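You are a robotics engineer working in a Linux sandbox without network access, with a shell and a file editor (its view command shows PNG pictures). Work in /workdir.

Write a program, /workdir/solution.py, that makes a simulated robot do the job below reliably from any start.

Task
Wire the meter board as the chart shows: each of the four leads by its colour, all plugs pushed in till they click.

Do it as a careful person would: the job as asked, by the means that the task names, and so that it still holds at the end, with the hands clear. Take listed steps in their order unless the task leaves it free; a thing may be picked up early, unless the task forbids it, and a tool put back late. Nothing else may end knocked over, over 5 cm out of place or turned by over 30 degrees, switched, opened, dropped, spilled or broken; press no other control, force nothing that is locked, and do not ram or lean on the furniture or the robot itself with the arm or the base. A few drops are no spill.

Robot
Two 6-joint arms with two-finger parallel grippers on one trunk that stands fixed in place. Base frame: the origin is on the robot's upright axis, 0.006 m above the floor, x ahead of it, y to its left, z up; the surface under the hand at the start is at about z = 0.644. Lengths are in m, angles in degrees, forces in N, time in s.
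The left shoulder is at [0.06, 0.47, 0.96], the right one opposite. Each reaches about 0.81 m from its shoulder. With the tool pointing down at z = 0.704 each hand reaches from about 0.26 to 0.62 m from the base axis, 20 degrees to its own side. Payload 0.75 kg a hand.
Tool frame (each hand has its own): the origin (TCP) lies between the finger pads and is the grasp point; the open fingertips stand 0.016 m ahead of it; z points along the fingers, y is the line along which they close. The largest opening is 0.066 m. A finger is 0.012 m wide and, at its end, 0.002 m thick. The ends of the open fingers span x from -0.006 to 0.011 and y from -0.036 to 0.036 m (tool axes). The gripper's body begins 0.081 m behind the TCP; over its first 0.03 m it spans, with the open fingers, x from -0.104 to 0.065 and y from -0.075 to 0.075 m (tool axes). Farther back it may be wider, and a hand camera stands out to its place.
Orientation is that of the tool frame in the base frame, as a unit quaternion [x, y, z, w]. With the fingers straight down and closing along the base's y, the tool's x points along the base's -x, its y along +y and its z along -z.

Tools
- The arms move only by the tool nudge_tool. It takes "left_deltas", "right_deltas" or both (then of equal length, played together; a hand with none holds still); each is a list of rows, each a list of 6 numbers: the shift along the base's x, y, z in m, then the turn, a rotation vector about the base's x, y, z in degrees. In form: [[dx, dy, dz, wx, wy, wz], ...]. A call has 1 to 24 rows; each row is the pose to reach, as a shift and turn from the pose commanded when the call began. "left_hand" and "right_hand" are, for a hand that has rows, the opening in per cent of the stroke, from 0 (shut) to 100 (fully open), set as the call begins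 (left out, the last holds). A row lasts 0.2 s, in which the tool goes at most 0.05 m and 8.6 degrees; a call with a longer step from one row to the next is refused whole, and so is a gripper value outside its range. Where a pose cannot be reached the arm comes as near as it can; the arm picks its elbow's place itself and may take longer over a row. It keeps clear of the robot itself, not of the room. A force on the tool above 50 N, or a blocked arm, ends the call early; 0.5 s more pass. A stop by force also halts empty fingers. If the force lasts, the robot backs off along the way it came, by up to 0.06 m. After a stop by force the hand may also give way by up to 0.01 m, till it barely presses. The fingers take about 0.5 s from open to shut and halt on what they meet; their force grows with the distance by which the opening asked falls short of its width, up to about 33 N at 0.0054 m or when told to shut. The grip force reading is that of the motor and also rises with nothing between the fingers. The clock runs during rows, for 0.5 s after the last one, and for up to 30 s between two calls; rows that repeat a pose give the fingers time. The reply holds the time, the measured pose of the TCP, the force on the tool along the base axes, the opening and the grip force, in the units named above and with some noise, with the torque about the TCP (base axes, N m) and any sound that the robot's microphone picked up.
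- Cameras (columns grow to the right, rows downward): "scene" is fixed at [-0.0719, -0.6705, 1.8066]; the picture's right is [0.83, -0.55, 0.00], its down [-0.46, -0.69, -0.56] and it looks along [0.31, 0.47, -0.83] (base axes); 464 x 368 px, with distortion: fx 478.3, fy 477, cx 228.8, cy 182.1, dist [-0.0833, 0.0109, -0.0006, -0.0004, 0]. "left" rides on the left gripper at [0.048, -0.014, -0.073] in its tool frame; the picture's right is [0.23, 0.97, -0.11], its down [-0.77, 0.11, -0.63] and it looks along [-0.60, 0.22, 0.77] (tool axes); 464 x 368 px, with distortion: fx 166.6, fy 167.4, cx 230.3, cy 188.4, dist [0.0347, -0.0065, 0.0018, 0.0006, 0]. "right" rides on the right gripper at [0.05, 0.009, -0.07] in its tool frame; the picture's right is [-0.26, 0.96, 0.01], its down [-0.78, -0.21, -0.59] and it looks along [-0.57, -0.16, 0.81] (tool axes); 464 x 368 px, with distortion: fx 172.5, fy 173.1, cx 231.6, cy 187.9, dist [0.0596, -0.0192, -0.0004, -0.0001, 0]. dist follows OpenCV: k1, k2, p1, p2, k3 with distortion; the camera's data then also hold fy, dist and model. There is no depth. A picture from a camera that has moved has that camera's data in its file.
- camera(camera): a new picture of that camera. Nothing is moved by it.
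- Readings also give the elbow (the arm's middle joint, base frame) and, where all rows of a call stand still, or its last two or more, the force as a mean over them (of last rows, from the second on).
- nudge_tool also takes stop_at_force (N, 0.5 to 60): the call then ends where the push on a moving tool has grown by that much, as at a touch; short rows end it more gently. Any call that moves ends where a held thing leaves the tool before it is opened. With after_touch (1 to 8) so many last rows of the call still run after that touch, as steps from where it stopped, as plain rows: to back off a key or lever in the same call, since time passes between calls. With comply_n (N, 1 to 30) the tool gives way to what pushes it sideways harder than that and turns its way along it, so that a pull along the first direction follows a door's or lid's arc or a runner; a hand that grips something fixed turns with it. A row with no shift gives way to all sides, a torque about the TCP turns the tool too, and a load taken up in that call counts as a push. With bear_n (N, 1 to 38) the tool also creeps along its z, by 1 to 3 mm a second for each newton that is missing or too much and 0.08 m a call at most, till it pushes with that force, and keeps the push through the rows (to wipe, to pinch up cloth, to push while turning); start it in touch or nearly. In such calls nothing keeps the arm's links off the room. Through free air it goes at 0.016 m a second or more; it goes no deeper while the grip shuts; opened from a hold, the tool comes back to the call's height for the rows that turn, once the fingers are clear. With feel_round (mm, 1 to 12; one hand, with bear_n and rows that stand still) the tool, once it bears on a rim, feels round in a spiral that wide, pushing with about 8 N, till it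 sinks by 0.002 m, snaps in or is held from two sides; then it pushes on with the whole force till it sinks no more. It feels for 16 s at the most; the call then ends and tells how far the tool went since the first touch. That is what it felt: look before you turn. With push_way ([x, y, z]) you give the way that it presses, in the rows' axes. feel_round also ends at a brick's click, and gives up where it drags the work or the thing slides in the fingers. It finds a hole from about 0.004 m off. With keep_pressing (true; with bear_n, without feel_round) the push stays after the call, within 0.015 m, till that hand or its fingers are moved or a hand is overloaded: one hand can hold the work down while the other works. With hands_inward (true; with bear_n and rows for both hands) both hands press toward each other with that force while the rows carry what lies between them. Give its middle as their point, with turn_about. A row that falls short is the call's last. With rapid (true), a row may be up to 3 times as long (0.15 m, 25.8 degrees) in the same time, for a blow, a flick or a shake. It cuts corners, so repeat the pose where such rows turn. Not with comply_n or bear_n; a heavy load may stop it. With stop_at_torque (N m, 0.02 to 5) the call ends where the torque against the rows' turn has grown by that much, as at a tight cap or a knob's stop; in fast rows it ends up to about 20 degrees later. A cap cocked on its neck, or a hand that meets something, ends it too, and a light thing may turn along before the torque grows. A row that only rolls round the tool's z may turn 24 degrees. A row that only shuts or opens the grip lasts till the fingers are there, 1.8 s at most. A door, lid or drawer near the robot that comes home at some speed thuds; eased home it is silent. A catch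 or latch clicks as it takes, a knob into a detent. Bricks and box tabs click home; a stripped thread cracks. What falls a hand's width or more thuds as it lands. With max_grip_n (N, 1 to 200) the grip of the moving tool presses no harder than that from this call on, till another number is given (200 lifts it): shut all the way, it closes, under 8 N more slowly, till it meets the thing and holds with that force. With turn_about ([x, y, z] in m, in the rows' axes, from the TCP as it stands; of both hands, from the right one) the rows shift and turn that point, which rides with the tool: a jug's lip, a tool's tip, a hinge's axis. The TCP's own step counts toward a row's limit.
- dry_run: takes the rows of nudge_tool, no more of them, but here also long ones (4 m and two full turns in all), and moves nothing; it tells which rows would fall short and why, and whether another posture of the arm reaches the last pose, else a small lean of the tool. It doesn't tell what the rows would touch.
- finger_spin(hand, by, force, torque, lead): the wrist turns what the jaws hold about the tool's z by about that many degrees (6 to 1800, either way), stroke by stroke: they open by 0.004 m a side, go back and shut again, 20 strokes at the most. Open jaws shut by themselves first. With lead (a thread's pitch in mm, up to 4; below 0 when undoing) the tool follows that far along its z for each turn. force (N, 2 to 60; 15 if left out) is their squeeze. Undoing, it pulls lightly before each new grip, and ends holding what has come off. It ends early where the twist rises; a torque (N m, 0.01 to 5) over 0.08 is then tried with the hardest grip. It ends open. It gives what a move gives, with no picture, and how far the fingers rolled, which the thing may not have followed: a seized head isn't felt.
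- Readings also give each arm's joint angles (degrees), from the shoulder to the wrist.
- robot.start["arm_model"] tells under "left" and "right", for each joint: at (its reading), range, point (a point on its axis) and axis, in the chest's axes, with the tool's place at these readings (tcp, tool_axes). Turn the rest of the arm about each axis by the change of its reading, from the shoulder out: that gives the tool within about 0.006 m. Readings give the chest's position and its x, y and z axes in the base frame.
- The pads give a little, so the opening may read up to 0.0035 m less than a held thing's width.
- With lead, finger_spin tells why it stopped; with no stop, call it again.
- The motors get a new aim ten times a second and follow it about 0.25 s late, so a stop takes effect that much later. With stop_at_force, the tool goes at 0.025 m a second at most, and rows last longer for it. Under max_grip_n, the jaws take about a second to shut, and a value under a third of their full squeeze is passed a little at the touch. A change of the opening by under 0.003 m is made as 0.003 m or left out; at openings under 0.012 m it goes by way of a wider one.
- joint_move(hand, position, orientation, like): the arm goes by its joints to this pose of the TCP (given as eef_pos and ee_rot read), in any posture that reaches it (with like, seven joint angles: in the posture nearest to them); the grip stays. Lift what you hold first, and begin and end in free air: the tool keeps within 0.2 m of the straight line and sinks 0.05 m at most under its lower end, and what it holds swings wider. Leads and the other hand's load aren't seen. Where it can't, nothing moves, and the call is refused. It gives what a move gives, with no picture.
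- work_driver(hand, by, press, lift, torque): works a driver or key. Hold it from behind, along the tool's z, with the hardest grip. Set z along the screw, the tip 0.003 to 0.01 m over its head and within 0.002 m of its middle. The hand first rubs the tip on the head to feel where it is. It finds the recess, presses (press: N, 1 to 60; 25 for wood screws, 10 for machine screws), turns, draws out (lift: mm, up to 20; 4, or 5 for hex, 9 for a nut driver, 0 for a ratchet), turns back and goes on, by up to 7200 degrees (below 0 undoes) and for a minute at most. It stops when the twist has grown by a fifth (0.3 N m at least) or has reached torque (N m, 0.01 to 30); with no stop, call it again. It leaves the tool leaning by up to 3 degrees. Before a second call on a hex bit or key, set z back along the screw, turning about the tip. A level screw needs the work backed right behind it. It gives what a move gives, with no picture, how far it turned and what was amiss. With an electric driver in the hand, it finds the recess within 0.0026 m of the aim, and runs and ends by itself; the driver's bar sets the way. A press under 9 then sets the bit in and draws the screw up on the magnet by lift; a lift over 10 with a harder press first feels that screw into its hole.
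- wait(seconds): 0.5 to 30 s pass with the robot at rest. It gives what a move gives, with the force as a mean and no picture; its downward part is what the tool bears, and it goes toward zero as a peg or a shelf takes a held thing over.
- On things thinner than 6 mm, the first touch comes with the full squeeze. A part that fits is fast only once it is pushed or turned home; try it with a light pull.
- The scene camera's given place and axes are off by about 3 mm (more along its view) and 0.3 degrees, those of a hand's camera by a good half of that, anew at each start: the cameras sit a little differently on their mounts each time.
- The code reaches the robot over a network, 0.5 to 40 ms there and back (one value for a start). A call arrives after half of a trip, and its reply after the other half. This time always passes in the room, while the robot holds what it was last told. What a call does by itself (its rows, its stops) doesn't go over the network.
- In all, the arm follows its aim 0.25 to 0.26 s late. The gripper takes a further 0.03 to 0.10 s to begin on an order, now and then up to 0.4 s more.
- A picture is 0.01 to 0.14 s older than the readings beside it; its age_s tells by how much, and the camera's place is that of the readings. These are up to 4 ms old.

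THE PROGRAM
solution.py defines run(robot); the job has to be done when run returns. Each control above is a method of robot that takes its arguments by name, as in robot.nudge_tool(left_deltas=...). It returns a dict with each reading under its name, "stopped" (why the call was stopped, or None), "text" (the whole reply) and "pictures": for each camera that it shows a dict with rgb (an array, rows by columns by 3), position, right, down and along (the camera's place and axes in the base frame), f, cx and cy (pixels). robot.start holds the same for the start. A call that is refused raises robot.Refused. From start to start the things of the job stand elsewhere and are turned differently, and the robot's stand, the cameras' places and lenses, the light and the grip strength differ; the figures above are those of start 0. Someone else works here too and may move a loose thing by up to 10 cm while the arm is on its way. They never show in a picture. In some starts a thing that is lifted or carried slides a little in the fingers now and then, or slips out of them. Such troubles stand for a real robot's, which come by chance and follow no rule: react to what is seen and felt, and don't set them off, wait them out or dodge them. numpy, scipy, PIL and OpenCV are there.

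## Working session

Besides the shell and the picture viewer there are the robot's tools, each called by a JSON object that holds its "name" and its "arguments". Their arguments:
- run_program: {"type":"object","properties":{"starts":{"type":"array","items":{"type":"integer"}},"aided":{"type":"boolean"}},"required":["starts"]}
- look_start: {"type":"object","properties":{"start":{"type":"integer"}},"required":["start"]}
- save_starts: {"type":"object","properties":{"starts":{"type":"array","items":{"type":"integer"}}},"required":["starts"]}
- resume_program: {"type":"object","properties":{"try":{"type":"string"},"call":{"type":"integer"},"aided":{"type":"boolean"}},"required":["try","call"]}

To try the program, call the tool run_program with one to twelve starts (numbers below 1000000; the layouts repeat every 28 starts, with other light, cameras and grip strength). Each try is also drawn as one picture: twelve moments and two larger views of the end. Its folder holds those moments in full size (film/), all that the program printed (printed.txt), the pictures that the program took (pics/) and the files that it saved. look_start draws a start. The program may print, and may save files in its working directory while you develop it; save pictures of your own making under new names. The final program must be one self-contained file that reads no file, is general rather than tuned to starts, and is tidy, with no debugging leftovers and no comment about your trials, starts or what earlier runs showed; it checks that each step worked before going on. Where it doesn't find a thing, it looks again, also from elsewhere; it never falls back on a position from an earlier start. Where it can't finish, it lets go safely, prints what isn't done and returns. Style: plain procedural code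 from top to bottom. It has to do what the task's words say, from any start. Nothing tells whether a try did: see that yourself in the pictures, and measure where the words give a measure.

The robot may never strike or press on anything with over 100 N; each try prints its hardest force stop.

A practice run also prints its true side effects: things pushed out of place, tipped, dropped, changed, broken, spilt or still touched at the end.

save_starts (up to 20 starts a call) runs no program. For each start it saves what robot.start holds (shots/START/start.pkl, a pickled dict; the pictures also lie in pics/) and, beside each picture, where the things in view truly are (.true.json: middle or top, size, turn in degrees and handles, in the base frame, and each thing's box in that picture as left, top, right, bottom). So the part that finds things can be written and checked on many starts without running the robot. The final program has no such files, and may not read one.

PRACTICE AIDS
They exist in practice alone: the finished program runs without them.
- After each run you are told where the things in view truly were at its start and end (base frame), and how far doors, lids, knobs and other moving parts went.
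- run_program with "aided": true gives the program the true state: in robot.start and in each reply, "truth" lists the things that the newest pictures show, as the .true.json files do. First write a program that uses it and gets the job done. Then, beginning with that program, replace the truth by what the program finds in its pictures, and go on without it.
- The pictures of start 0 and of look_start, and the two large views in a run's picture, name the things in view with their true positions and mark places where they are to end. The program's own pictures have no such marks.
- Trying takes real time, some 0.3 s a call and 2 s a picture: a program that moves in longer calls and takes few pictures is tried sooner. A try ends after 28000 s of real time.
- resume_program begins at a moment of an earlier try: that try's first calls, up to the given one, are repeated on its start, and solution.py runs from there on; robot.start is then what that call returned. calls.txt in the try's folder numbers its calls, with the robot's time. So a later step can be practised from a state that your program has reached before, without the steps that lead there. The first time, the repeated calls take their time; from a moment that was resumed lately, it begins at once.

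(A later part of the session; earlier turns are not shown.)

```bash
cd /workdir && cat src/a_head.py src/c_move.py src/j_hand.py src/z_main.py
```

```text
"""Wire the meter board: plug each of the four leads into the two sockets that the chart gives it."""
import itertools

import cv2
import numpy as np
from scipy.optimize import least_squares
from scipy.spatial import ConvexHull
from scipy.spatial.transform import Rotation

MM = 0.001
UP = np.array([0.0, 0.0, 1.0])

# The board's sockets from left to right: distance from the first one (mm at scale 1) and kind.
SOCKETS = {
    "SMART METER M-BUS": (0, "network"), "SMART METER DATA": (60, "network"),
    "ENERGY HUB DATA": (155, "network"), "ENERGY HUB LAN": (205, "network"),
    "MODEM WAN": (295, "network"), "MODEM TV": (340, "network"),
    "MODEM LAN": (385, "network"), "MODEM POWER": (435, "power"),
    "POWER UNIT 9 V": (520, "power"), "POWER UNIT 12 V": (565, "power"),
    "POWER UNIT USB": (610, "usb"), "BOILER LINK USB": (710, "small usb"),
}
CHART = {
    "yellow": ("SMART METER DATA", "ENERGY HUB DATA"),
    "blue": ("ENERGY HUB LAN", "MODEM LAN"),
    "red": ("MODEM POWER", "POWER UNIT 12 V"),
    "purple": ("POWER UNIT USB", "BOILER LINK USB"),
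}

JOINTS = [0, 1, 3, 4, 5, 6]  # the readings that belong to the six moving joints
STRAIGHT_ELBOW = np.radians(16)
STIFFNESS = np.array([150.0, 330.0, 330.0, 60.0, 240.0, 60.0])  # N m per radian
FRICTION_LAG = np.radians([0.22, 1.15, 0.45, 0.25, 0.3, 0.28])  # how far a moving joint trails its aim
# Likely size of an arm's errors: joint offsets, sag, shift of its base, turn of its camera.
ERROR_SPREAD = np.array([0.02, 0.008, 0.008, 0.06, 0.03, 0.04] + [0.007] * 4 + [0.004] * 3 + [0.004] * 3)

STROKE = 0.066
# One finger in tool axes (mm, y counted from its pad): three sharp outline edges, and two blocks that cover it.
FINGER_EDGES = np.array([[[-22.61, 5.93, -44.13], [-2.35, 0.34, 13.07]],
                         [[-1.6, 0.0, 15.62], [6.68, 0.0, 15.68]],
                         [[8.59, 3.15, 14.54], [15.51, 17.27, -19.13]]])
FINGER_BLOCKS = (
    [[-2, 0, 16], [8.5, 0, 16], [-2, 3, 16], [8.5, 3, 16], [16, 18, -19], [-14, 18, -19],
     [16, 3, -42], [-23, 3, -44], [16, 18, -42]],
    [[16, 10, -17], [16, 42, -17], [0, 42, -17], [20, 42, -32], [20, 10, -32], [-23, 5, -44], [-40, 5, -75],
     [16, 5, -44], [16, 5, -75], [16, 75, -75], [16, 55, -40], [-20, 55, -40]],
)

# Colours as shares of red, green and blue. Every pixel is taken as a mix of three neighbouring ones.
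COLOURS = {"yellow": (0.45, 0.42, 0.13), "blue": (0.17, 0.29, 0.54), "red": (0.58, 0.22, 0.20),
           "purple": (0.33, 0.22, 0.45), "green": (0.27, 0.47, 0.26), "grey": (0.333, 0.333, 0.333)}
MIXES = (("table", "yellow", "red"), ("table", "red", "purple"), ("table", "purple", "grey"),
         ("grey", "purple", "blue"), ("grey", "blue", "green"), ("table", "grey", "green"),
         ("table", "green", "yellow"))
HOLES = {"network": (13.2, 9.0), "power": (6.7, 6.7), "usb": (13.2, 5.7), "small usb": (10.2, 4.1)}  # mm
# Plugs (mm at scale 1): the body's length, width and height, its edge radius and the length of the metal tip.
PLUGS = {"network": (26.0, 15.7, 13.8, 1.5, 12.8), "power": (26.0, 12.7, 12.8, 3.0, 9.4),
         "usb": (26.0, 16.8, 10.8, 1.5, 9.0), "small usb": (25.7, 13.7, 10.6, 1.5, 6.5),
         "lead": (26.0, 7.0, 4.0, 1.5, 0.0)}
GRIPPER_BODY = np.array([[x, y, -81] for x in (-104, -20, 65) for y in (0, 75)]) * MM
PAD_GIVE = 0.8 * MM  # the opening reads this much less than a held plug's width
PLUG_PITCHES = np.array([7, 12, 17, 22, 27, 32, 37, 42, 47])  # leans of the tool with which a plug can go in
SHIFT_PITCHES = np.array([-20, -10, 0, 10, 20, 30, 40, 47])
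HARDEST = 0.8  # the most awkward posture that is planned for


# ---------------------------------------------------------------- moving

def rows_for(arm, aims):
    """The rows that take the commanded pose through these joint aims."""
    origin, origin_axes, _ = chain(arm, arm["aim"])
    positions, axes, _ = chain(arm, np.array(aims))
    return np.c_[positions - origin, np.degrees(turn_between(origin_axes, axes))].tolist()


def send(arm, aims, opening=None):
    """Command the joint aims in turn, in steps that the robot accepts; tell whether all were carried out."""
    steps = []
    for before, after in zip([arm["aim"], *aims], aims):
        positions, axes, _ = chain(arm, np.array([before, after]))
        size = max(np.linalg.norm(positions[1] - positions[0]) / 0.042, np.linalg.norm(turn_between(*axes)) / 0.125)
        steps.extend(np.linspace(before, after, int(size) + 2)[1:])
    arm["opening"] = arm["opening"] if opening is None else float(np.clip(opening, 0, 100))
    for first in range(0, len(steps), 24):
        part = steps[first:first + 24]
        reply = arm["robot"].nudge_tool(**{arm["name"] + "_deltas": rows_for(arm, part),
                                           arm["name"] + "_hand": arm["opening"]})
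        take_readings(arm, reply)
        arm["aim"] = part[-1]
        if reply["stopped"] or "short" in reply["text"] or "commanded pose" in reply["text"]:
            arm["aim"], arm["synced"] = arm["q"], False
            return False
    return True


def swing(arm, q):
    """Go to q by the joints, which also makes the commanded pose known again; only in free air."""
    aim = q - arm["lag"][:, 0]
    position, axes, _ = chain(arm, aim)
    try:
        reply = arm["robot"].joint_move(hand=arm["name"], position=position.tolist(),
                                        orientation=Rotation.from_matrix(axes).as_quat().tolist(),
                                        like=np.insert(np.degrees(aim), 2, 0.0).tolist())
    except arm["robot"].Refused:
        return False
    take_readings(arm, reply)
    arm["synced"] = not reply["stopped"]
    arm["aim"] = aim if arm["synced"] else arm["q"]
    return arm["synced"]


def learn_lag(arm, ways, distance):
    """Update each joint's sag and friction lag from where it came to rest after moving its way (0: not moved)."""
    for joint, way in enumerate(ways):
        doubt = arm["lag_doubt"][joint]
        doubt += np.diag([1.0, 0.2]) * (FRICTION_LAG[joint] * (0.03 + 1.5 * distance)) ** 2
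        if way:
            mix = np.array([1.0, -way])
            gain = doubt @ mix / (mix @ doubt @ mix + np.radians(0.08 if joint < 3 else 0.16) ** 2)
            surprise = arm["q"][joint] - arm["aim"][joint] - arm["lag"][joint] @ mix
            arm["lag"][joint] += gain * np.clip(surprise, -FRICTION_LAG[joint], FRICTION_LAG[joint])
            doubt -= np.outer(gain, mix @ doubt)


def move(arm, poses, opening=None, stride=0.03, free=True):
    """Move the tool along straight lines through the poses, aiming each joint ahead by its lag."""
    start, path = tool_pose(arm)[0], trace(arm, arm["q"], poses, stride)
    if path is None:
        return False
    sag, lag = arm["lag"].T
    offset = np.clip(arm["q"] - arm["aim"], sag - np.abs(lag), sag + np.abs(lag))
    aims, ways, turning_points, before = [], np.zeros(6), arm["q"], arm["q"]
    for q in path:
        moving = np.abs(q - before) > 0.001
        turning_points = np.where(moving & (np.sign(q - before) != ways), before, turning_points)
        ways, before = np.where(moving, np.sign(q - before), ways), np.where(moving, q, before)
        offset = np.where(moving, sag - ways * lag, offset)
        aims.append(q - offset)
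    done = send(arm, aims, opening)
    if done and free and arm["synced"]:
        moved = (arm["q"] - turning_points) * ways > np.radians(0.4)
        learn_lag(arm, ways * moved, np.linalg.norm(poses[-1][0] - start))
    return done


def awkwardness(arm, q):
    """0 for an easy posture, 1 or more for a stretched arm, a straight or wrung wrist or a joint near its stop."""
    tcp, axes, _ = chain(arm, q)
    stretch = np.linalg.norm(tcp + axes @ arm["wrist"] - arm["points"][1], axis=-1)
    room = np.minimum(q - arm["range"][:, 0], arm["range"][:, 1] - q).min(-1)
    strains = [(stretch - 0.55) / 0.053, (0.55 - q[..., 4]) / 0.5, (np.abs(q[..., 3]) - 1) / 1.3, (0.2 - room) / 0.18]
    return np.maximum(strains, 0).max(0) ** 2


def postures(arm, poses):
    """The arm's usual joint angles for each pose, and how awkward they are."""
    positions, axes = map(np.array, zip(*poses))
    q = np.tile(arm["at"], (len(poses), 1))
    upright = turn(np.arctan2(-axes[:, 0, 1], axes[:, 1, 1])[:, None] * UP) @ tool_axes(0, 0)
    for share, rounds in ((0.0, 9), (0.5, 4), (1.0, 15)):
        leaning = turn(share * turn_between(upright, axes)) @ upright
        q, miss = solve(arm, positions + (axes - leaning) @ arm["wrist"], leaning, q, rounds=rounds)
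    return q, awkwardness(arm, q) + 1000 * miss


def reachable(arm, poses):
    """Whether the arm can follow straight lines through the poses, by its model and by the robot's own check."""
    corners = [arm["q"]]
    limit = max(1.0, awkwardness(arm, arm["q"]) + 0.1)
    for pose in poses:
        path = trace(arm, corners[-1], [pose], 0.05)
        if path is None or awkwardness(arm, path).max() > limit:
            return False
        corners.append(path[-1])
    try:
        return "short" not in arm["robot"].dry_run(**{arm["name"] + "_deltas": rows_for(arm, corners[1:])})["text"]
    except arm["robot"].Refused:
        return False


def route(start, goal, height):
    """Poses that lead from one pose up to a height, across, and down to the other."""
    raised = [(np.r_[position[:2], max(position[2], height)], axes) for position, axes in (start, goal)]
    return [*raised, goal]


def travel(arm, goal, height, opening=None):
    """Go to a pose in free air, crossing at the given height or above; tell whether the hand got there."""
    if not arm["synced"]:
        move(arm, route(tool_pose(arm), goal, height)[:1])
        swing(arm, arm["q"])
    poses = route(tool_pose(arm), goal, height)
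    if reachable(arm, poses):
        return move(arm, poses, opening, 0.036)
    q, strain = postures(arm, poses[1:])
    if strain.max() > 1 or awkwardness(arm, arm["q"]) < 0.3:
        return False
    move(arm, poses[:1])
    return swing(arm, q[0]) and reachable(arm, [goal]) and move(arm, [goal], opening)


# ---------------------------------------------------------------- handling plugs

def set_fingers(arm, width):
    send(arm, [arm["aim"]] * 4, 100 * width / STROKE)


def ease_off(arm):
    """Aim at where the arm is, so that it no longer pushes."""
    send(arm, [arm["q"] - arm["lag"][:, 0]])


def holding(arm, plug):
    return arm["width"] > min(plug["size"]) - 3.5 * MM


def in_hand(arm, held):
    """The held plug, which is kept in tool axes, in base axes."""
    position, axes = tool_pose(arm)
    return dict(held, middle=position + axes @ held["middle"], axes=axes @ held["axes"])


def as_held(arm, plug):
    position, axes = tool_pose(arm)
    return dict(plug, middle=(plug["middle"] - position) @ axes, axes=axes.T @ plug["axes"])


def pose_for(held, plug):
    """The tool's pose that brings the held plug to the place of the given one."""
    axes = plug["axes"] @ held["axes"].T
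    return plug["middle"] - axes @ held["middle"], axes


def let_go(world, arm):
    """Ease off, open the fingers a little and lift them clear."""
    ease_off(arm)
    set_fingers(arm, max(arm["width"], 10 * MM) + 15 * MM)
    position, axes = tool_pose(arm)
    back = level_axes(world["board"]["yaw"])[:, 0] * -12 * MM
    move(arm, [(position + 0.025 * UP + 0.3 * back, axes), (position + 0.06 * UP + back, axes)], stride=0.012)


def identify(world, arm, plug, views):
    """Tell the gripped plug's kind and the face it lay on by its width; give it in tool axes, or None."""
    width = (arm["width"] + PAD_GIVE) / plug["scale"]
    doubt, on_side, kind = min(
        (abs(width - PLUGS[kind][2 if on_side else 1]) / (1.0 if kind == "small usb" else 0.35), on_side, kind)
        for kind in open_kinds(world, plug["colour"]) for on_side in (False, kind != "power"))
    fit = fit_lying(world, plug["colour"], kind, on_side, plug["middle"], heading(plug), views)
    P('   shut', round(width, 2), kind, on_side, dsc(fit), as_held(arm, fit)['middle'] * 1000)  #D
    if doubt > 5 or fit["quality"] < plug["quality"] - 0.3:
        return None
    held = as_held(arm, fit)
    ahead = unit(held["axes"][:, 0] * [1, 0, 1])
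    squared = np.c_[ahead, [0, 1, 0], np.cross(ahead, [0, 1, 0])]
    return dict(held, middle=held["middle"] * [1, 0, 1], axes=squared @ turn([np.pi / 2 * on_side, 0, 0]))


def lower(arm, pose):
    """Bring the open fingers down to a pose; give how far above it they stopped."""
    correction, height = np.zeros(3), np.inf
    for _ in range(3):
        aim = pose[0] + correction, pose[1]
        move(arm, [raised(aim, 0.022), aim], stride=0.006, free=False)
        miss = tool_pose(arm)[0] - pose[0]
        P('   down', miss * 1000, arm['force'])  #D
        blocked, height = abs(miss[2] - height) < 0.6 * MM, miss[2]
        if np.linalg.norm(miss[:2]) < 3 * MM and (abs(height) < 1.8 * MM or blocked):
            break
        correction -= np.clip(0.7 * miss, -2 * MM, 2 * MM)
    if height > 0.5 * MM:
        ease_off(arm)
    return height


def pick(world, arm, plug, pitch):
    """Look closely at a plug and take it by its sides; give it in tool axes, or None."""
    views = []
    for height, back in ((0.075, 0.0006 * pitch), (0.032, 0.0)):
        position, axes = raised(grip_pose(plug, pitch), height)
        pose = position - level_axes(heading(plug))[:, 0] * back, axes
        if not travel(arm, pose, world["table"] + (0.0 if views else 0.11), 45 if views else 60):
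            return None
        views.append(look(arm))
        plug = best_lying(world, plug["colour"], plug["middle"], heading(plug), views, (False, True))
        P('   close', dsc(plug), plug['size'] / plug['scale'], plug['on_side'])  #D
        if plug["quality"] < 0.3:
            return None
    _, shift, gaps = choose_grip(views, plug, pitch)
    P('   grip', _, shift, gaps * 1000)  #D
    position, axes = grip_pose(plug, pitch, shift)
    set_fingers(arm, plug["size"][2 if plug["on_side"] else 1] + gaps.sum())
    held, short = None, lower(arm, (position + axes[:, 1] * (gaps[0] - gaps[1]) / 2, axes))
    if short < 5 * MM:
        set_fingers(arm, 0)
        held = identify(world, arm, plug, views)
    if held is None:
        let_go(world, arm)
        return None
    return dict(held, firm=short < 2.5 * MM)


def lift_out(world, arm):
    """Lift the held plug off the table, drawing it away from the board if it is near it."""
    position, axes = tool_pose(arm)
    back = level_axes(world["board"]["yaw"])[:, 0] * max(0.06 - before_board(world, position), 0)
    move(arm, [(position + 0.03 * UP - back, axes)], stride=0.012)


def check_held(arm, held):
    """See how the plug sits in the fingers now; None if it is gone or no longer recognised."""
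    if not holding(arm, held):
        return None
    view, before = look(arm), in_hand(arm, held)
    plug = fit_plug(before, [view], np.array([0.8, 0.4, 0.8, 0.2, 0.7, 0.2, 0.05, 0.3, 0.3]))
    if plug["quality"] < 0.7:
        starts = [dict(before, middle=before["middle"] + before["axes"][:, 2] * drop * MM,
                       axes=before["axes"] @ turn([0, np.radians(tilt), 0]))
                  for drop, tilt in itertools.product((-5, 0, 4), (-15, 0, 15))]
        fits = [fit_plug(start, [view], np.array([2, 0.4, 2, 0.2, 6, 0.2, 0.05, 0.3, 0.2])) for start in starts]
        best = max(fits, key=lambda fit: fit["quality"])
        P('   wide', dsc(plug), '|', dsc(best))  #D
        # Glare on a plug's top face looks like a dipped tip, so that takes a better fit to be believed.
        dipped = best["axes"][2, 0] < before["axes"][2, 0] and plug["filled"] > 0.75
        if best["quality"] > max(plug["quality"] + 0.08, 0.66 * dipped):
            plug = best
    sight, shift = unit(before["middle"] - view["eye"]), plug["middle"] - before["middle"]
    limit = 1.5 * max(np.linalg.norm(np.cross(shift, sight)) - 0.7 * MM, 0)
    plug["middle"] = plug["middle"] + sight * (np.clip(shift @ sight, -limit, limit) - shift @ sight)
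    P('   held', dsc(plug), shift @ before['axes'] * 1000, (plug['middle'] - before['middle']) @ before['axes'] * 1000, np.degrees(turn_between(before['axes'], plug['axes'])) @ before['axes'])  #D
    arm.setdefault('dbg', []).append((view, plug))  #D
    return as_held(arm, plug) if plug["filled"] > 0.7 else None


def lay_down(arm, held, goal):
    """Put the held plug down as the goal lies, or straight down where that is out of reach."""
    if held["on_side"]:
        goal = dict(goal, middle=goal["middle"] + 3 * MM * UP, axes=goal["axes"] @ turn([np.pi / 2, 0, 0]))
    pose = raised(pose_for(held, goal), 1 * MM)
    if travel(arm, raised(pose, 0.02), pose[0][2] + 0.05):
        move(arm, [pose], stride=0.007, free=False)
    else:
        move(arm, [raised(tool_pose(arm), pose[0][2] - tool_pose(arm)[0][2])], stride=0.01, free=False)


def press(arm, pose, way, force):
    """Aim at a pose just ahead and lean on the joints so that the tool pushes this way with about this force."""
    q = solve(arm, *pose, arm["q"])[0]
    sag, lag = arm["lag"].T
    torques = true_chain(arm, q)[2][:3].T @ way * force
    return send(arm, [q - sag + lag * np.clip((q - arm["q"]) / 0.001, -1, 1) + torques / STIFFNESS])


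def tip_offset(world, arm, held, mouth):
    """Where the held plug's tip is from the socket's mouth: inward, left, up."""
    plug = in_hand(arm, held)
    tip = plug["middle"] + plug["axes"][:, 0] * (plug["size"][0] / 2 + plug["tip"])
    return (tip - mouth) @ level_axes(world["board"]["yaw"])


def push_home(world, arm, held, mouth, trial_force):
    """Push ever harder until the plug clicks; give up at the trial force unless its tip has gone in."""
    way, axes = level_axes(world["board"]["yaw"])[:, 0], tool_pose(arm)[1]
    tip = touch = tip_offset(world, arm, held, mouth)
    force = 4.0
    while force < 42 and not arm["clicked"]:
        done = press(arm, (tool_pose(arm)[0] + way * 2 * MM, axes), way, force)
        gain, tip = tip_offset(world, arm, held, mouth)[0] - tip[0], tip_offset(world, arm, held, mouth)
        P('      push', force, tip * 1000, arm['force'], arm['clicked'])  #D
        on_face = tip[0] < 3 * MM and gain < 0.6 * MM and force >= trial_force
        astray = tip[0] > held["tip"] + 7 * MM or np.linalg.norm(tip[1:] - touch[1:]) > 4.5 * MM
        if on_face or astray or not done or np.linalg.norm(arm["force"]) > 43:
            break
        force += 1.5 if gain > 1.5 * MM else 4.0
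    return arm["clicked"]


def insert(world, arm, held, mouth):
    """Feel the held plug into a socket and push it home; give whether it clicked, and how it is held."""
    board = level_axes(world["board"]["yaw"])
    cells = plane(*[np.arange(-7, 7.1, 0.2) * MM] * 2, 0)[..., :2]
    misses, depths, correction = [], [], np.zeros(2)

    def pose(depth, offset=(0, 0)):
        return pose_for(held, at_socket(world, held, mouth, np.r_[depth, offset]))

    if not travel(arm, pose(-0.024), pose(0)[0][2] + 0.02):
        return False, held
    move(arm, [pose(-14 * MM)], stride=0.005)
    for attempt in range(11):
        seen = check_held(arm, held)
        if seen is None or not 2 < np.degrees(np.arcsin(seen["axes"][2, 0])) < 55:
            break
        if np.linalg.norm(tip_offset(world, arm, seen, mouth) - tip_offset(world, arm, held, mouth)) > 1.5 * MM:
            misses, depths = [], []
        held = seen

        # An error of range shows as a wrong depth of touch, and lies along the camera's line of sight.
        sight = (mouth - camera_pose(arm, arm["q"])[0]) @ board
        middle = np.array([0, 0.4 * MM]) + 0.5 * np.median(depths or [0]) * sight[1:] / sight[0]
        chance = (1 + (((cells - middle) / [1.6 * MM, 2.4 * MM]) ** 2).sum(-1)) ** -2.5
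        for miss in misses:
            chance *= np.interp(np.abs(cells - miss).max(-1), [0.7 * MM, 1.7 * MM], [0.15, 1])
        aim = cells.reshape(-1, 2)[blur(chance, 4).argmax()]

        for _ in range(4):
            move(arm, [pose(-14 * MM, aim + correction), pose(-2.5 * MM, aim + correction)], stride=0.004)
            near = tip_offset(world, arm, held, mouth)
            correction = np.clip(correction - 0.5 * (near[1:] - aim), -4 * MM, 4 * MM)
            P('      near', aim * 1000, near * 1000, correction * 1000)  #D
            if np.abs(near[1:] - aim).max() < 1.2 * MM:
                break
        move(arm, [pose(2 * MM, aim)], stride=0.002, free=False)
        touch = tip_offset(world, arm, held, mouth)
        P('    touch', attempt, touch * 1000, arm['force'])  #D
        if holding(arm, held) and push_home(world, arm, held, mouth, 12 if attempt < 5 else 20):
            return True, held
        misses.append((near[1:] + 2 * touch[1:]) / 3)
        depth = tip_offset(world, arm, held, mouth)[0]
        depths += [depth - 0.5 * MM] if depth < 4 * MM else []
        position, axes = tool_pose(arm)
        move(arm, [(position - board[:, 0] * (depth + 14 * MM), axes)], stride=0.004)
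        if not arm["synced"]:
            swing(arm, arm["q"])
        if len(misses) - len(depths) > 2:
            break
    return False, held


def move_plug(world, step):
    """Take a plug into its socket, or to a better place on the table; tell whether it could be taken."""
    arm, name, plug, goal = step["arm"], step["socket"], step["plug"], step["goal"]
    if step["direct"] and mouth_of(world, arm, name) is None:
        return False
    held = pick(world, arm, plug, step["pitch"])
    if held is None:
        return False
    lift_out(world, arm)
    if step["direct"]:
        if held["kind"] != SOCKETS[name][1]:
            name = next(other for other in CHART[plug["colour"]] if other != name)
        mouth, yaw = world["mouths"].get((name, arm["name"])), world["board"]["yaw"]
        goal = laid(world, plug, socket_guess(world, name) - level_axes(yaw)[:, 0] * 0.08, yaw)
        if mouth is not None and held["firm"] and not held["on_side"]:
            clicked, held = insert(world, arm, held, mouth)
            if clicked:
                P('SEATED', name, arm['name'], step['pitch'], (tip_offset(world, arm, held, mouth) - [held['tip'], 0, 0]) * 1000)  #D
                world["seated"][name] = dict(at_socket(world, held, mouth, [held["tip"], 0, 0]), step=step)
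                world["loose"][plug["colour"]] = [end for end in world["loose"][plug["colour"]] if end is not plug]
                let_go(world, arm)
                return True
    if holding(arm, held):
        lay_down(arm, held, goal)
    let_go(world, arm)
    plug["middle"] = goal["middle"]
    return True


def push_again(world, arm, plug, pitch, name):
    """Take a plug that hangs in its socket and push it home; tell whether it is in."""
    pose, mouth = grip_pose(plug, pitch), world["mouths"][name, arm["name"]]
    if not travel(arm, raised(pose, 0.04), pose[0][2] + 0.06, 45):
        return False
    lower(arm, pose)
    set_fingers(arm, 0)
    held = as_held(arm, plug)
    home = holding(arm, held) and (push_home(world, arm, held, mouth, 30)
                                   or tip_offset(world, arm, held, mouth)[0] > held["tip"] - 4 * MM)
    P('AGAIN', name, home)  #D
    let_go(world, arm)
    return home


def pull_lead(world, step):
    """Pinch the lead behind a plug and draw the plug out to a better place; tell whether the lead was caught."""
    arm, stretch, goal = step["arm"], step["part"], step["goal"]
    pose = raised(grip_pose(stretch, step["pitch"]), -3 * MM)
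    if not travel(arm, raised(pose, 0.04), world["table"] + 0.11, 28):
        return False
    lower(arm, pose)
    set_fingers(arm, 0)
    P('   shut lead', arm['width'] * 1000)  #D
    caught = 1 * MM < arm["width"] < 5.5 * MM
    if caught:
        held, (position, axes) = as_held(arm, stretch), tool_pose(arm)
        move(arm, [(position + 0.012 * UP - stretch["axes"][:, 0] * 0.04, axes)], stride=0.012)
        lay_down(arm, held, dict(goal, middle=goal["middle"] + 3 * MM * UP))
        step["plug"]["middle"] = goal["middle"] + goal["axes"][:, 0] * stretch["behind"]
    let_go(world, arm)
    return caught


# ---------------------------------------------------------------- the job

def plugs_in_the_way(world, colour):
    """How much this lead, once it is wired, would lie over the loose plugs of the others."""
    middle = between_sockets(world, colour)[1]
    return sum(np.interp(abs(plug["middle"][1] - middle), [0.07, 0.14], [1, 0])
               for other in CHART if other != colour for plug in world["loose"][other])


def wire_lead(world, colour):
    """Plug in both ends of a lead, looking anew before each step."""
    for _ in range(8):
        if not open_sockets(world, colour):
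            return
        plugs, views = search_lead(world, colour)
        step = choose_step(world, plugs, colour, views) if plugs else None
        if step is None:
            P('NO STEP', colour)  #D
            return
        P('PLAN', colour, dsc(step['part']), step['arm']['name'], step['pitch'], step['socket'] if step['direct'] else 'SHIFT ' + dsc(step['goal']), round(step['cost'], 2))  #D
        world["steps"].append(step)
        if not (move_plug if step["part"] is step["plug"] else pull_lead)(world, step):
            world["setbacks"].append(step["part"]["middle"])


def check_seated(world, name):
    """See whether a plug is still in its socket, and push it home again if it has come part of the way out."""
    seated = world["seated"].pop(name)
    arm, pitch = seated["step"]["arm"], seated["step"]["pitch"]
    take_turn(world, arm)
    views, plug, out = [], seated, 0.0
    for stand in ((60, 0, 65), (45, 0, 40)):
        views += look_at_socket(world, arm, name, [stand])
        if views:
            plug = fit_plug(seated, views, np.array([4, 1, 0.7, 1, 1, 2, 0.1, 0.3, 0.3]))
            out = (seated["middle"] - plug["middle"]) @ seated["axes"][:, 0]
            P('   check', name, dsc(plug), round(out * 1000, 1))  #D
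            if plug["filled"] > 0.8 and out < 4 * MM:
                break
    else:
        if views and not (plug["filled"] > 0.8 and push_again(world, arm, plug, pitch, name)):
            P('LOST', name)  #D
            return
    world["seated"][name] = seated


def run(robot):
    arms = [make_arm(robot, name) for name in ("left", "right")]
    world = {"arms": arms, "views": [], "pairs": [], "mouths": {}, "seated": {}, "setbacks": [], "steps": [],
             "table": min(arm["tcp"][2] for arm in arms) - 0.3}
    globals()['W'] = world  #D
    if survey_table(world) and survey_board(world) and survey_sockets(world):
        P('SURVEY', round(world['table'], 4), {k: np.round(v, 3).tolist() for k, v in world['board'].items()})  #D
        above = [view for view in world["views"] if view["eye"][2] > world["table"] + 0.16]
        world["loose"] = {colour: find_plugs(world, above, colour) for colour in CHART}
        waiting = list(CHART)
        for _ in range(3):
            while waiting:
                waiting.sort(key=lambda colour: plugs_in_the_way(world, colour))
                wire_lead(world, waiting.pop(0))
            for name in sorted(world["seated"], key=SOCKETS.get):
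                check_seated(world, name)
            waiting = [colour for colour in CHART if open_sockets(world, colour)]
            if not waiting:
                break
    for arm in arms:
        park(world, arm)
    missing = [f"{colour} lead to {name}" for colour in CHART for name in open_sockets(world, colour)]
    print("Not plugged in: " + ", ".join(missing) if missing else "All four leads are plugged in.")
```

```bash
cd /workdir && cat src/b_arm.py src/d_pics.py src/e_scene.py
```

```text
# ---------------------------------------------------------------- geometry and kinematics

def unit(v):
    return v / np.linalg.norm(v, axis=-1, keepdims=True)


def turn(vector):
    return Rotation.from_rotvec(vector).as_matrix()


def turn_between(first, second):
    return Rotation.from_matrix(second @ first.swapaxes(-1, -2)).as_rotvec()


def level_axes(yaw):
    """Axes with x along the heading (degrees), y to its left and z up."""
    return turn(UP * np.radians(yaw))


def tool_axes(yaw, pitch, roll=0.0):
    """Tool axes with the fingers pointing down and leaning toward the heading by pitch."""
    return Rotation.from_euler("ZXY", [yaw, roll, 180.0 - pitch], degrees=True).as_matrix()


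def make_arm(robot, name):
    model = robot.start["arm_model"][name]
    chest, chest_axes = np.array(robot.start["chest position"]), np.array(robot.start["chest axes"])
    axes = unit(np.array(model["axis"])[JOINTS] @ chest_axes)
    arm = {
        "robot": robot, "name": name, "side": 1 if name == "left" else -1,
        "at": np.radians(model["at"])[JOINTS], "range": np.radians(model["range"])[JOINTS],
        "points": np.array(model["point"])[JOINTS] @ chest_axes + chest, "axes": axes,
        "skews": np.cross(np.eye(3), axes[:, None]), "tcp": model["tcp"] @ chest_axes + chest,
        "tool": Rotation.from_matrix((model["tool_axes"] @ chest_axes).T).as_matrix(),
        "error": np.zeros(len(ERROR_SPREAD)), "opening": 100.0, "synced": False,
        "lag": np.stack([np.radians([0.0, 0.6, 0.5, 0.0, 0.0, 0.0]), FRICTION_LAG], axis=1),
        "lag_doubt": np.tile(np.diag(np.radians([0.5, 0.25]) ** 2), (6, 1, 1)),
    }
    arm["range"][2, 0] = max(arm["range"][2, 0], STRAIGHT_ELBOW)
    arm["wrist"] = (arm["points"][4] - arm["tcp"]) @ arm["tool"]
    picture = robot.start["pictures"][name]
    arm["mount"] = (picture["position"] - arm["tcp"]) @ arm["tool"]
    arm["mount_axes"] = arm["tool"].T @ picture_axes(picture)
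    arm["mount_shift"] = np.zeros(3)
    take_readings(arm, robot.start)
    arm["aim"] = arm["q"]
    return arm


def chain(arm, q):
    """Tool position, tool axes and Jacobian by the arm's model, for one or many sets of joint angles."""
    angles = (q - arm["at"])[..., None, None]
    turns = np.eye(3) + np.sin(angles) * arm["skews"] + (1 - np.cos(angles)) * (arm["skews"] @ arm["skews"])
    frame, shift, points, axes = np.zeros(q.shape[:-1] + (3, 3)) + np.eye(3), 0.0, [], []
    for i in range(6):
        points.append(frame @ arm["points"][i] + shift)
        axes.append(frame @ arm["axes"][i])
        frame = frame @ turns[..., i, :, :]
        shift = points[i] - frame @ arm["points"][i]
    tcp, points, axes = frame @ arm["tcp"] + shift, np.stack(points, -1), np.stack(axes, -1)
    return tcp, frame @ arm["tool"], np.concatenate([np.cross(axes, tcp[..., None] - points, axis=-2), axes], -2)


def true_chain(arm, q):
    """Like chain, but with the errors that the calibration found."""
    error = arm["error"]
    tcp, axes, jacobian = chain(arm, q + error[:6] + np.r_[0, error[6:10], 0] * chain(arm, q)[2][..., 2, :])
    return tcp + error[10:13], axes, jacobian


def tool_pose(arm):
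    return true_chain(arm, arm["q"])[:2]


def solve(arm, position, axes, q, model=true_chain, rounds=25):
    """Joint angles near q that give one pose or each of many, and by how much they miss it."""
    for _ in range(rounds):
        tcp, tool, jacobian = model(arm, q)
        miss = np.concatenate([position - tcp, turn_between(tool, axes)], axis=-1)
        if np.abs(miss).max() < 1e-5:
            break
        back = jacobian.swapaxes(-1, -2)
        step = np.linalg.solve(back @ jacobian + 1e-5 * np.eye(6), back @ miss[..., None])[..., 0]
        q = np.clip(q + step / np.maximum(1.0, np.abs(step).max(-1, keepdims=True) / 0.3), *arm["range"].T)
    return q, np.abs(miss).max(-1)


def trace(arm, q, poses, stride=0.03):
    """Joint angles along straight lines from q through the poses, or None where the way is out of reach."""
    path, (position, axes) = [], true_chain(arm, q)[:2]
    for goal, goal_axes in poses:
        shift, twist = goal - position, turn_between(axes, goal_axes)
        count = int(max(np.linalg.norm(shift), np.linalg.norm(twist) * 0.25) / stride) + 1
        for share in np.arange(1, count + 1) / count:
            q, miss = solve(arm, position + share * shift, turn(share * twist) @ axes, q)
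            if miss > 0.002:
                return None
            path.append(q)
        position, axes = np.asarray(goal), goal_axes


def take_readings(arm, reply):
    name = arm["name"]
    q = np.radians(reply[name + "_joint angles"])[JOINTS]
    arm["q"] = solve(arm, reply[name + "_eef_pos"], chain(arm, q)[1], q, chain, 1)[0]
    arm["force"] = np.array(reply[name + "_ft_force"])
    arm["width"] = reply[name + "_gripper_width"]
    arm["clicked"] = any(line.startswith("heard") and ("snap" in line or "click" in line)
                         for line in reply["text"].splitlines())


# ---------------------------------------------------------------- pictures

def picture_axes(picture):
    return Rotation.from_matrix(np.transpose([picture["right"], picture["down"], picture["along"]])).as_matrix()


def to_pixels(lens, rays):
    """Pixel places of directions in camera axes; far outside the picture for those the lens cannot see."""
    depth = np.maximum(rays[..., 2], 1e-6)
    x, y = rays[..., 0] / depth, rays[..., 1] / depth
    k1, k2, p1, p2, k3 = map(float, lens["dist"])
    r = np.minimum(x * x + y * y, 10.0)
    gain = 1 + r * (k1 + r * (k2 + r * k3))
    u = lens["f"] * (x * gain + 2 * p1 * x * y + p2 * (r + 2 * x * x)) + lens["cx"]
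    v = lens["fy"] * (y * gain + 2 * p2 * x * y + p1 * (r + 2 * y * y)) + lens["cy"]
    return np.where(r[..., None] < 3.0, np.stack([u, v], -1), -1000.0)


def to_rays(lens, pixels):
    """Unit directions in camera axes of pixel places."""
    matrix = np.array([[lens["f"], 0, lens["cx"]], [0, lens["fy"], lens["cy"]], [0, 0, 1]])
    flat = cv2.undistortPoints(np.float64(pixels).reshape(-1, 1, 2), matrix, np.float64(lens["dist"]))
    return unit(np.c_[flat[:, 0], np.ones(len(flat))]).reshape(pixels.shape[:-1] + (3,))


def project(view, points):
    return to_pixels(view["lens"], (points - view["eye"]) @ view["axes"])


def sample(image, pixels):
    pixels = np.float32(pixels)
    return cv2.remap(image, pixels[..., 0], pixels[..., 1], cv2.INTER_LINEAR)


def blur(image, sigma):
    return cv2.GaussianBlur(image, (0, 0), sigma)


def camera_pose(arm, q):
    tcp, axes, _ = true_chain(arm, q)
    return tcp + axes @ (arm["mount"] + arm["mount_shift"]), axes @ turn(arm["error"][13:]) @ arm["mount_axes"]


def clear_of_fingers(arm, lens):
    """1 for each pixel that looks past the fingers at their present opening, else 0."""
    if "rays" not in arm:
        arm["rays"] = to_rays(lens, np.indices(lens["rgb"].shape[:2]).transpose(1, 2, 0)[..., ::-1])
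    rays = arm["rays"] @ arm["mount_axes"].T
    clear = (rays[..., 2] > 0.05) & (arm["rays"][..., 2] > 0.52)
    for block, side in itertools.product(FINGER_BLOCKS, (1, -1)):
        corners = (np.array(block) * MM + [0, arm["width"] / 2, 0]) * [1, side, 1]
        faces = ConvexHull(np.vstack([corners - arm["mount"] - arm["mount_shift"], np.zeros(3)])).equations
        clear &= (rays @ faces[np.abs(faces[:, 3]) < 1e-9, :3].T).max(-1) > 0.01
    return np.float32(clear)


def make_view(arm, picture):
    axes = picture_axes(picture) @ arm["mount_axes"].T
    q = solve(arm, picture["position"] - axes @ arm["mount"], axes, arm["q"], chain, 2)[0]
    view = {"arm": arm, "q": q, "lens": picture, "grey": picture["rgb"].mean(2, dtype=np.float32) / 255,
            "clear": clear_of_fingers(arm, picture)}
    view["eye"], view["axes"] = camera_pose(arm, q)
    return view


def look(arm):
    return make_view(arm, arm["robot"].camera(camera=arm["name"])["pictures"][arm["name"]])


# ---------------------------------------------------------------- calibration

def find_mount(arm, views):
    """Find how far the camera sits from its stated place, by the outline of the open fingers."""
    lens = views[0]["lens"]
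    grey = np.mean([view["grey"] for view in views], axis=0)
    points, ahead = [], []
    for side, (edge, count) in itertools.product((1, -1), zip(FINGER_EDGES, (14, 5, 10))):
        first, last = (edge * MM + [0, STROKE / 2, 0]) * [1, side, 1]
        points.extend(first + np.linspace(0.1, 0.9, count)[:, None] * (last - first))
        ahead.extend([(last - first) * side * 0.01] * count)
    points = np.array(points) - arm["mount"]

    def outline(shift):
        pixels = to_pixels(lens, (points - shift) @ arm["mount_axes"])
        along = to_pixels(lens, (points + ahead - shift) @ arm["mount_axes"]) - pixels
        return pixels, unit(along[..., ::-1] * [1, -1] + 1e-12)

    shifts = np.array(list(itertools.product(np.arange(-6, 6.1, 0.75) * MM, repeat=3)))
    pixels, outward = outline(shifts[:, None])
    soft = blur(np.log(grey + 0.04), 1.2)
    contrast = sample(soft, pixels + 2 * outward) - sample(soft, pixels - 2 * outward)
    shift = shifts[np.clip(contrast, -0.7, 0.7).sum(1).argmax()]
    pixels, outward = outline(shift)
    steps = np.arange(-5, 5.1, 0.25)
    slope = np.gradient(sample(blur(grey, 0.7), pixels[:, None] + steps[:, None] * outward[:, None]), axis=1)
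    near_peak = np.abs(steps - steps[slope.argmax(1), None]) < 2
    weight = np.maximum(slope - 0.5 * slope.max(1, keepdims=True), 0) * near_peak + 1e-9
    edges = pixels + outward * (weight @ steps / weight.sum(1))[:, None]
    fit = least_squares(lambda x: np.r_[((outline(x * MM)[0] - edges) * outward).sum(1) / 0.4, x / 3],
                        shift / MM, loss="soft_l1")
    arm["mount_shift"] = fit.x * MM
    for view in views:
        view["clear"] = clear_of_fingers(arm, lens)


def find_features(view):
    """Distinctive spots of a view, found after turning it to a common direction of looking."""
    size, focal = np.array([800, 600]), 270.0
    common = Rotation.from_euler("ZX", [-90, -125], degrees=True).as_matrix().T @ view["axes"]

    def rays_of(pixels):
        return unit(np.insert((pixels - size / 2) / focal, 2, 1.0, axis=-1)) @ common

    pixels = to_pixels(view["lens"], rays_of(np.indices(size).T))
    grey = np.uint8(255 * sample(view["grey"], pixels))
    mask = np.uint8(sample(cv2.erode(view["clear"], np.ones((9, 9)), borderValue=0), pixels) > 0.9)
    sift = cv2.SIFT_create(nfeatures=900, contrastThreshold=0.025)
    spots = {spot.pt: cv2.KeyPoint(*spot.pt, spot.size, 0, spot.response, spot.octave)
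             for spot in sift.detect(grey, mask)}
    if len(spots) < 8:
        return np.zeros((0, 3)), np.zeros((0, 128))
    spots, marks = sift.compute(grey, list(spots.values()))
    return rays_of(np.array([spot.pt for spot in spots]) - 0.25), np.sqrt(marks / marks.sum(1, keepdims=True))


def add_views(world, views):
    """Keep the views, and pair their spots with those of the views kept before."""
    for view in views:
        view["spots"], view["marks"] = find_features(view)
        for index, other in enumerate(world["views"]):
            if min(len(view["spots"]), len(other["spots"])) < 8 \
                    or not 0.025 < np.linalg.norm(view["eye"] - other["eye"]) < 0.4:
                continue
            distance = 1 - view["marks"] @ other["marks"].T
            best, two_best = distance.argmin(1), np.partition(distance, 1, axis=1)
            good = (two_best[:, 0] < 0.55 * two_best[:, 1]) & (distance.argmin(0)[best] == np.arange(len(best)))
            if good.sum() >= 8:
                keep = np.flatnonzero(good)[::good.sum() // 40 + 1]
                world["pairs"].append((np.full(len(keep), len(world["views"])), np.full(len(keep), index),
                                       view["spots"][keep], other["spots"][best[keep]]))
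        world["views"].append(view)


def calibrate(world):
    """Fit both arms' errors so that the sight lines of paired spots meet; tell the share of them that do."""
    views, arms = world["views"], world["arms"]
    if not world["pairs"]:
        return 0.0
    first, second, first_rays, second_rays = map(np.concatenate, zip(*world["pairs"]))
    angles = np.array([view["q"] for view in views])
    eyes, axes = np.zeros((len(views), 3)), np.zeros((len(views), 3, 3))

    def gaps(x):
        for arm, error in zip(arms, x.reshape(2, -1)):
            arm["error"] = error * ERROR_SPREAD
            own = [view["arm"] is arm for view in views]
            eyes[own], axes[own] = camera_pose(arm, angles[own])
        a, b = np.einsum("nij,nj->ni", axes[first], first_rays), np.einsum("nij,nj->ni", axes[second], second_rays)
        across_a, across_b = np.cross(eyes[second] - eyes[first], a), np.cross(eyes[second] - eyes[first], b)
        return (across_a * b).sum(1) / np.sqrt((across_a ** 2 + across_b ** 2).sum(1) + 1e-5)

    x = np.concatenate([arm["error"] / ERROR_SPREAD for arm in arms])
    for tolerance in np.r_[np.geomspace(0.08, 0.003, 14), [0.003] * 4]:
        gap = gaps(x)
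        slope = np.array([gaps(x + step) - gap for step in 1e-4 * np.eye(len(x))]) / 1e-4
        weight = 0.15 / tolerance ** 2 / (1 + (gap / tolerance) ** 2 / 2) ** 2
        x = x - np.linalg.solve((slope * weight) @ slope.T + np.eye(len(x)), (slope * weight) @ gap + x)
    gap = gaps(x)
    for view, eye, view_axes in zip(views, eyes, axes):
        view["eye"], view["axes"] = eye, view_axes
    return np.mean(np.abs(gap) < 0.005)


# ---------------------------------------------------------------- the table and the board

def plane(xs, ys, z):
    """A level grid of points; its first index runs along x, its second along y."""
    return np.stack(np.broadcast_arrays(xs[:, None], ys, z), axis=-1)


def find_colours(arm, views, table):
    """Learn how this camera shows grey (its own fingers) and the table."""
    patch = plane(np.linspace(0.33, 0.45, 30), np.linspace(-0.3, 0.3, 100), table)
    fingers, wood = [], []
    for view in views:
        soft, pixels = blur(np.float32(view["lens"]["rgb"]), 2), project(view, patch)
        fingers.append(soft[view["clear"] == 0][::7])
        wood.append(sample(soft, pixels)[sample(view["clear"], pixels) > 0.9])
    fingers = np.concatenate(fingers)
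    low, high = np.percentile(fingers.sum(1), [25, 60])
    grey = fingers[(fingers.sum(1) >= low) & (fingers.sum(1) <= high)].mean(0)
    arm["balance"] = grey.mean() / grey
    wood = np.median(np.concatenate(wood), axis=0) * arm["balance"]
    arm["colours"] = dict(COLOURS, table=wood / wood.sum())


def colour_masks(view):
    """For each lead's colour, how much of each pixel it covers (0 to 1)."""
    if "masks" not in view:
        rgb = blur(np.float32(view["lens"]["rgb"]) / 255, 0.6) * view["arm"]["balance"]
        parts = np.array([cv2.transform(rgb, np.linalg.inv([view["arm"]["colours"][name] for name in mix]).T)
                          for mix in MIXES])
        chosen = np.minimum(np.minimum(parts[..., 0], parts[..., 1]), parts[..., 2]).argmax(0)
        floor = 0.1 + 0.6 * blur(rgb.sum(2), 1.0)
        view["masks"] = {}
        for colour in CHART:
            amount = sum(parts[i, ..., mix.index(colour)] * (chosen == i)
                         for i, mix in enumerate(MIXES) if colour in mix)
            share = amount / np.maximum(cv2.dilate(amount, np.ones((5, 5))), floor)
            view["masks"][colour] = np.float32(np.clip(2 * share - 0.5, 0, 1))
    return view["masks"]


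def find_table(views, guess, doubt=0.14):
    """The height at which the views agree best on where the leads lie, and how well they agree."""
    def agreement(z):
        points = plane(np.arange(0.25, 0.52, 0.002), np.arange(-0.4, 0.4, 0.002), z)
        total, squares, count = 0.0, 0.0, 0.0
        for view in views:
            pixels = project(view, points)
            seen = sample(view["clear"], pixels)
            marks = np.dstack([sample(colour_masks(view)[colour], pixels) for colour in CHART])
            marks = np.maximum(blur(marks, 1.0) - 1.3 * blur(marks, 5.0), 0) * seen[..., None]
            total, squares, count = total + marks, squares + marks ** 2, count + seen[..., None]
        return (total ** 2 - squares).sum() / ((squares * np.maximum(count - 1, 0)).sum() + 1000)

    for span, step in ((doubt, 0.01), (0.008, 0.001)):
        score, guess = max((agreement(z), z) for z in guess + np.arange(-span, span + step / 2, step))
    return guess - 0.0035, score


def top_view(views, points, colour):
    """A lead's mask on a grid of points, merged from the views."""
    total, weights, points = 0.0, 1e-9, np.float32(points)
    for view in views:
        sights = (points - np.float32(view["eye"])) @ np.float32(view["axes"])
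        pixels = to_pixels(view["lens"], sights)
        weight = (sample(view["clear"], pixels) > 0.9) / (sights ** 2).sum(-1) ** 4
        total, weights = total + weight * sample(colour_masks(view)[colour], pixels), weights + weight
    return np.float32(total / weights)


def hole_votes(views, points):
    """How much each grid point looks like a small dark hole in an upright face."""
    around = np.array([[0, 0, 9], [0, 0, -9], [0, 11, 0], [0, -11, 0], [0, 9, -16], [0, -9, -16]]) * MM
    total, weights = 0.0, 20.0
    for view in views:
        light = np.log(blur(view["grey"], 0.7) + 0.05)
        pixels = [project(view, points + offset) for offset in (np.zeros(3), *around)]
        darkness = np.min([sample(light, p) for p in pixels[1:]], axis=0) - sample(light, pixels[0])
        sight = points - view["eye"]
        weight = np.maximum(sight[..., 0], 0) / np.linalg.norm(sight, axis=-1) ** 3
        weight = np.minimum(weight, 25) * np.min([sample(view["clear"], p) > 0.99 for p in pixels], axis=0)
        total, weights = total + weight * np.clip(darkness, 0, 0.6), weights + weight
    return blur(np.sqrt(cv2.dilate(np.float32(total / weights), np.ones((3, 1)))), 0.8)


def find_board(views, table):
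    """Find the row of sockets: the first one's place, the board's heading and its scale."""
    places = np.array([place for name, (place, _) in SOCKETS.items() if "UNIT" not in name]) * MM
    xs, ys = np.arange(0.38, 0.7, 0.002), np.arange(-0.7, 0.62, 0.002)
    firsts = np.flatnonzero(ys > 0.14)
    best = {"score": -1.0}
    for height in np.arange(29, 50, 5) * MM:
        points = plane(xs, ys, table + height)
        votes = hole_votes(views, points)
        for yaw, scale in itertools.product(np.arange(-8, 8.1, 0.4), np.arange(0.88, 1.13, 0.004)):
            steps = np.rint(np.outer(places * scale, -level_axes(yaw)[:2, 1]) / 0.002).astype(int)
            score = sum(np.roll(votes[:, firsts[0] + dy:firsts[-1] + dy], -dx, axis=0) for dx, dy in steps) / len(steps)
            if score.max() > best["score"]:
                i, j = np.unravel_index(score.argmax(), score.shape)
                best = {"score": score.max(), "first": points[i, firsts[j]], "yaw": yaw, "scale": scale}
    return best


def socket_guess(world, name):
    board = world["board"]
    return board["first"] - level_axes(board["yaw"])[:, 1] * SOCKETS[name][0] * MM * board["scale"]


def between_sockets(world, colour):
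    return np.mean([socket_guess(world, name) for name in CHART[colour]], axis=0)


def socket_template(name, scale, grain):
    """How a socket looks from the front: a dark hole in a thin bright rim on its device's face."""
    half = np.array(HOLES[SOCKETS[name][1]]) * scale / 2
    across, up = np.meshgrid(*[np.abs(np.arange(-n, n + 1) * grain) for n in np.int32((half + 3) / grain)])
    outside = np.hypot(across, up) - half[0] if half[0] == half[1] else np.maximum(across - half[0], up - half[1])
    face = 0.25 if "UNIT" in name else 0.7 if "HUB" in name else 1.0
    return blur(np.float32(np.interp(outside, [-0.1, 0.1, 0.7, 0.9], [0, 1, 1, face])), 0.6 / grain)


def find_socket(world, views, name):
    """The middle of a socket's mouth by its match in the views, or None if too few of them show it."""
    guess, axes, grain, half = socket_guess(world, name), level_axes(world["board"]["yaw"]), 0.25, 180
    template = socket_template(name, world["board"]["scale"], grain)
    steps = np.arange(-half, half + 1) * grain * MM
    face = guess + steps[:, None, None] * UP + steps[:, None] * axes[:, 1]
    middle = half - np.array(template.shape[::-1]) // 2
    eyes, matches, clears = [], [], []
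    for view in views:
        eye = (view["eye"] - guess) @ axes / MM
        if np.linalg.norm(eye) < min(260, -eye[0] / 0.6):
            pixels = project(view, face)
            eyes.append(eye)
            matches.append(cv2.matchTemplate(sample(view["grey"], pixels), template, cv2.TM_CCOEFF_NORMED))
            clears.append(cv2.matchTemplate(sample(view["clear"], pixels), np.ones_like(template), cv2.TM_CCORR))
    if not eyes:
        return None

    def read(maps, spots):
        on_face = [eye[1:] + (spots[..., 1:] - eye[1:]) * eye[0] / (eye[0] - spots[..., :1]) for eye in eyes]
        return np.array([sample(image, places / grain + middle) for image, places in zip(maps, on_face)])

    weights, best = unit(np.linalg.norm(eyes, axis=1) ** -3), np.zeros(3)
    block = np.stack(np.meshgrid(*[np.linspace(-1, 1, 41)] * 3), -1).reshape(41, -1, 3)
    for spans in ([20, 8, 11], [3, 1.5, 2]):
        spots = best + block * spans
        seen = read(clears, spots if spans[0] > 5 else best[None, None]) > 0.98 * template.size
        score = np.tensordot(weights, seen * np.maximum(read(matches, spots) - 0.35, -0.1), 1)
        best = spots.reshape(-1, 3)[score.argmax()]
    good = seen.ravel() & (read(matches, best[None, None]).ravel() > 0.5)
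    P('socket', name, best, good.sum(), seen.sum(), (read(matches, best[None, None]).ravel() * seen.ravel())[np.argsort(-weights)][:6])  #D
    if good.sum() < 2 or np.linalg.norm(np.ptp(unit(np.array(eyes)[good]), axis=0)) < 0.25:
        return None
    return guess + axes @ best * MM
```

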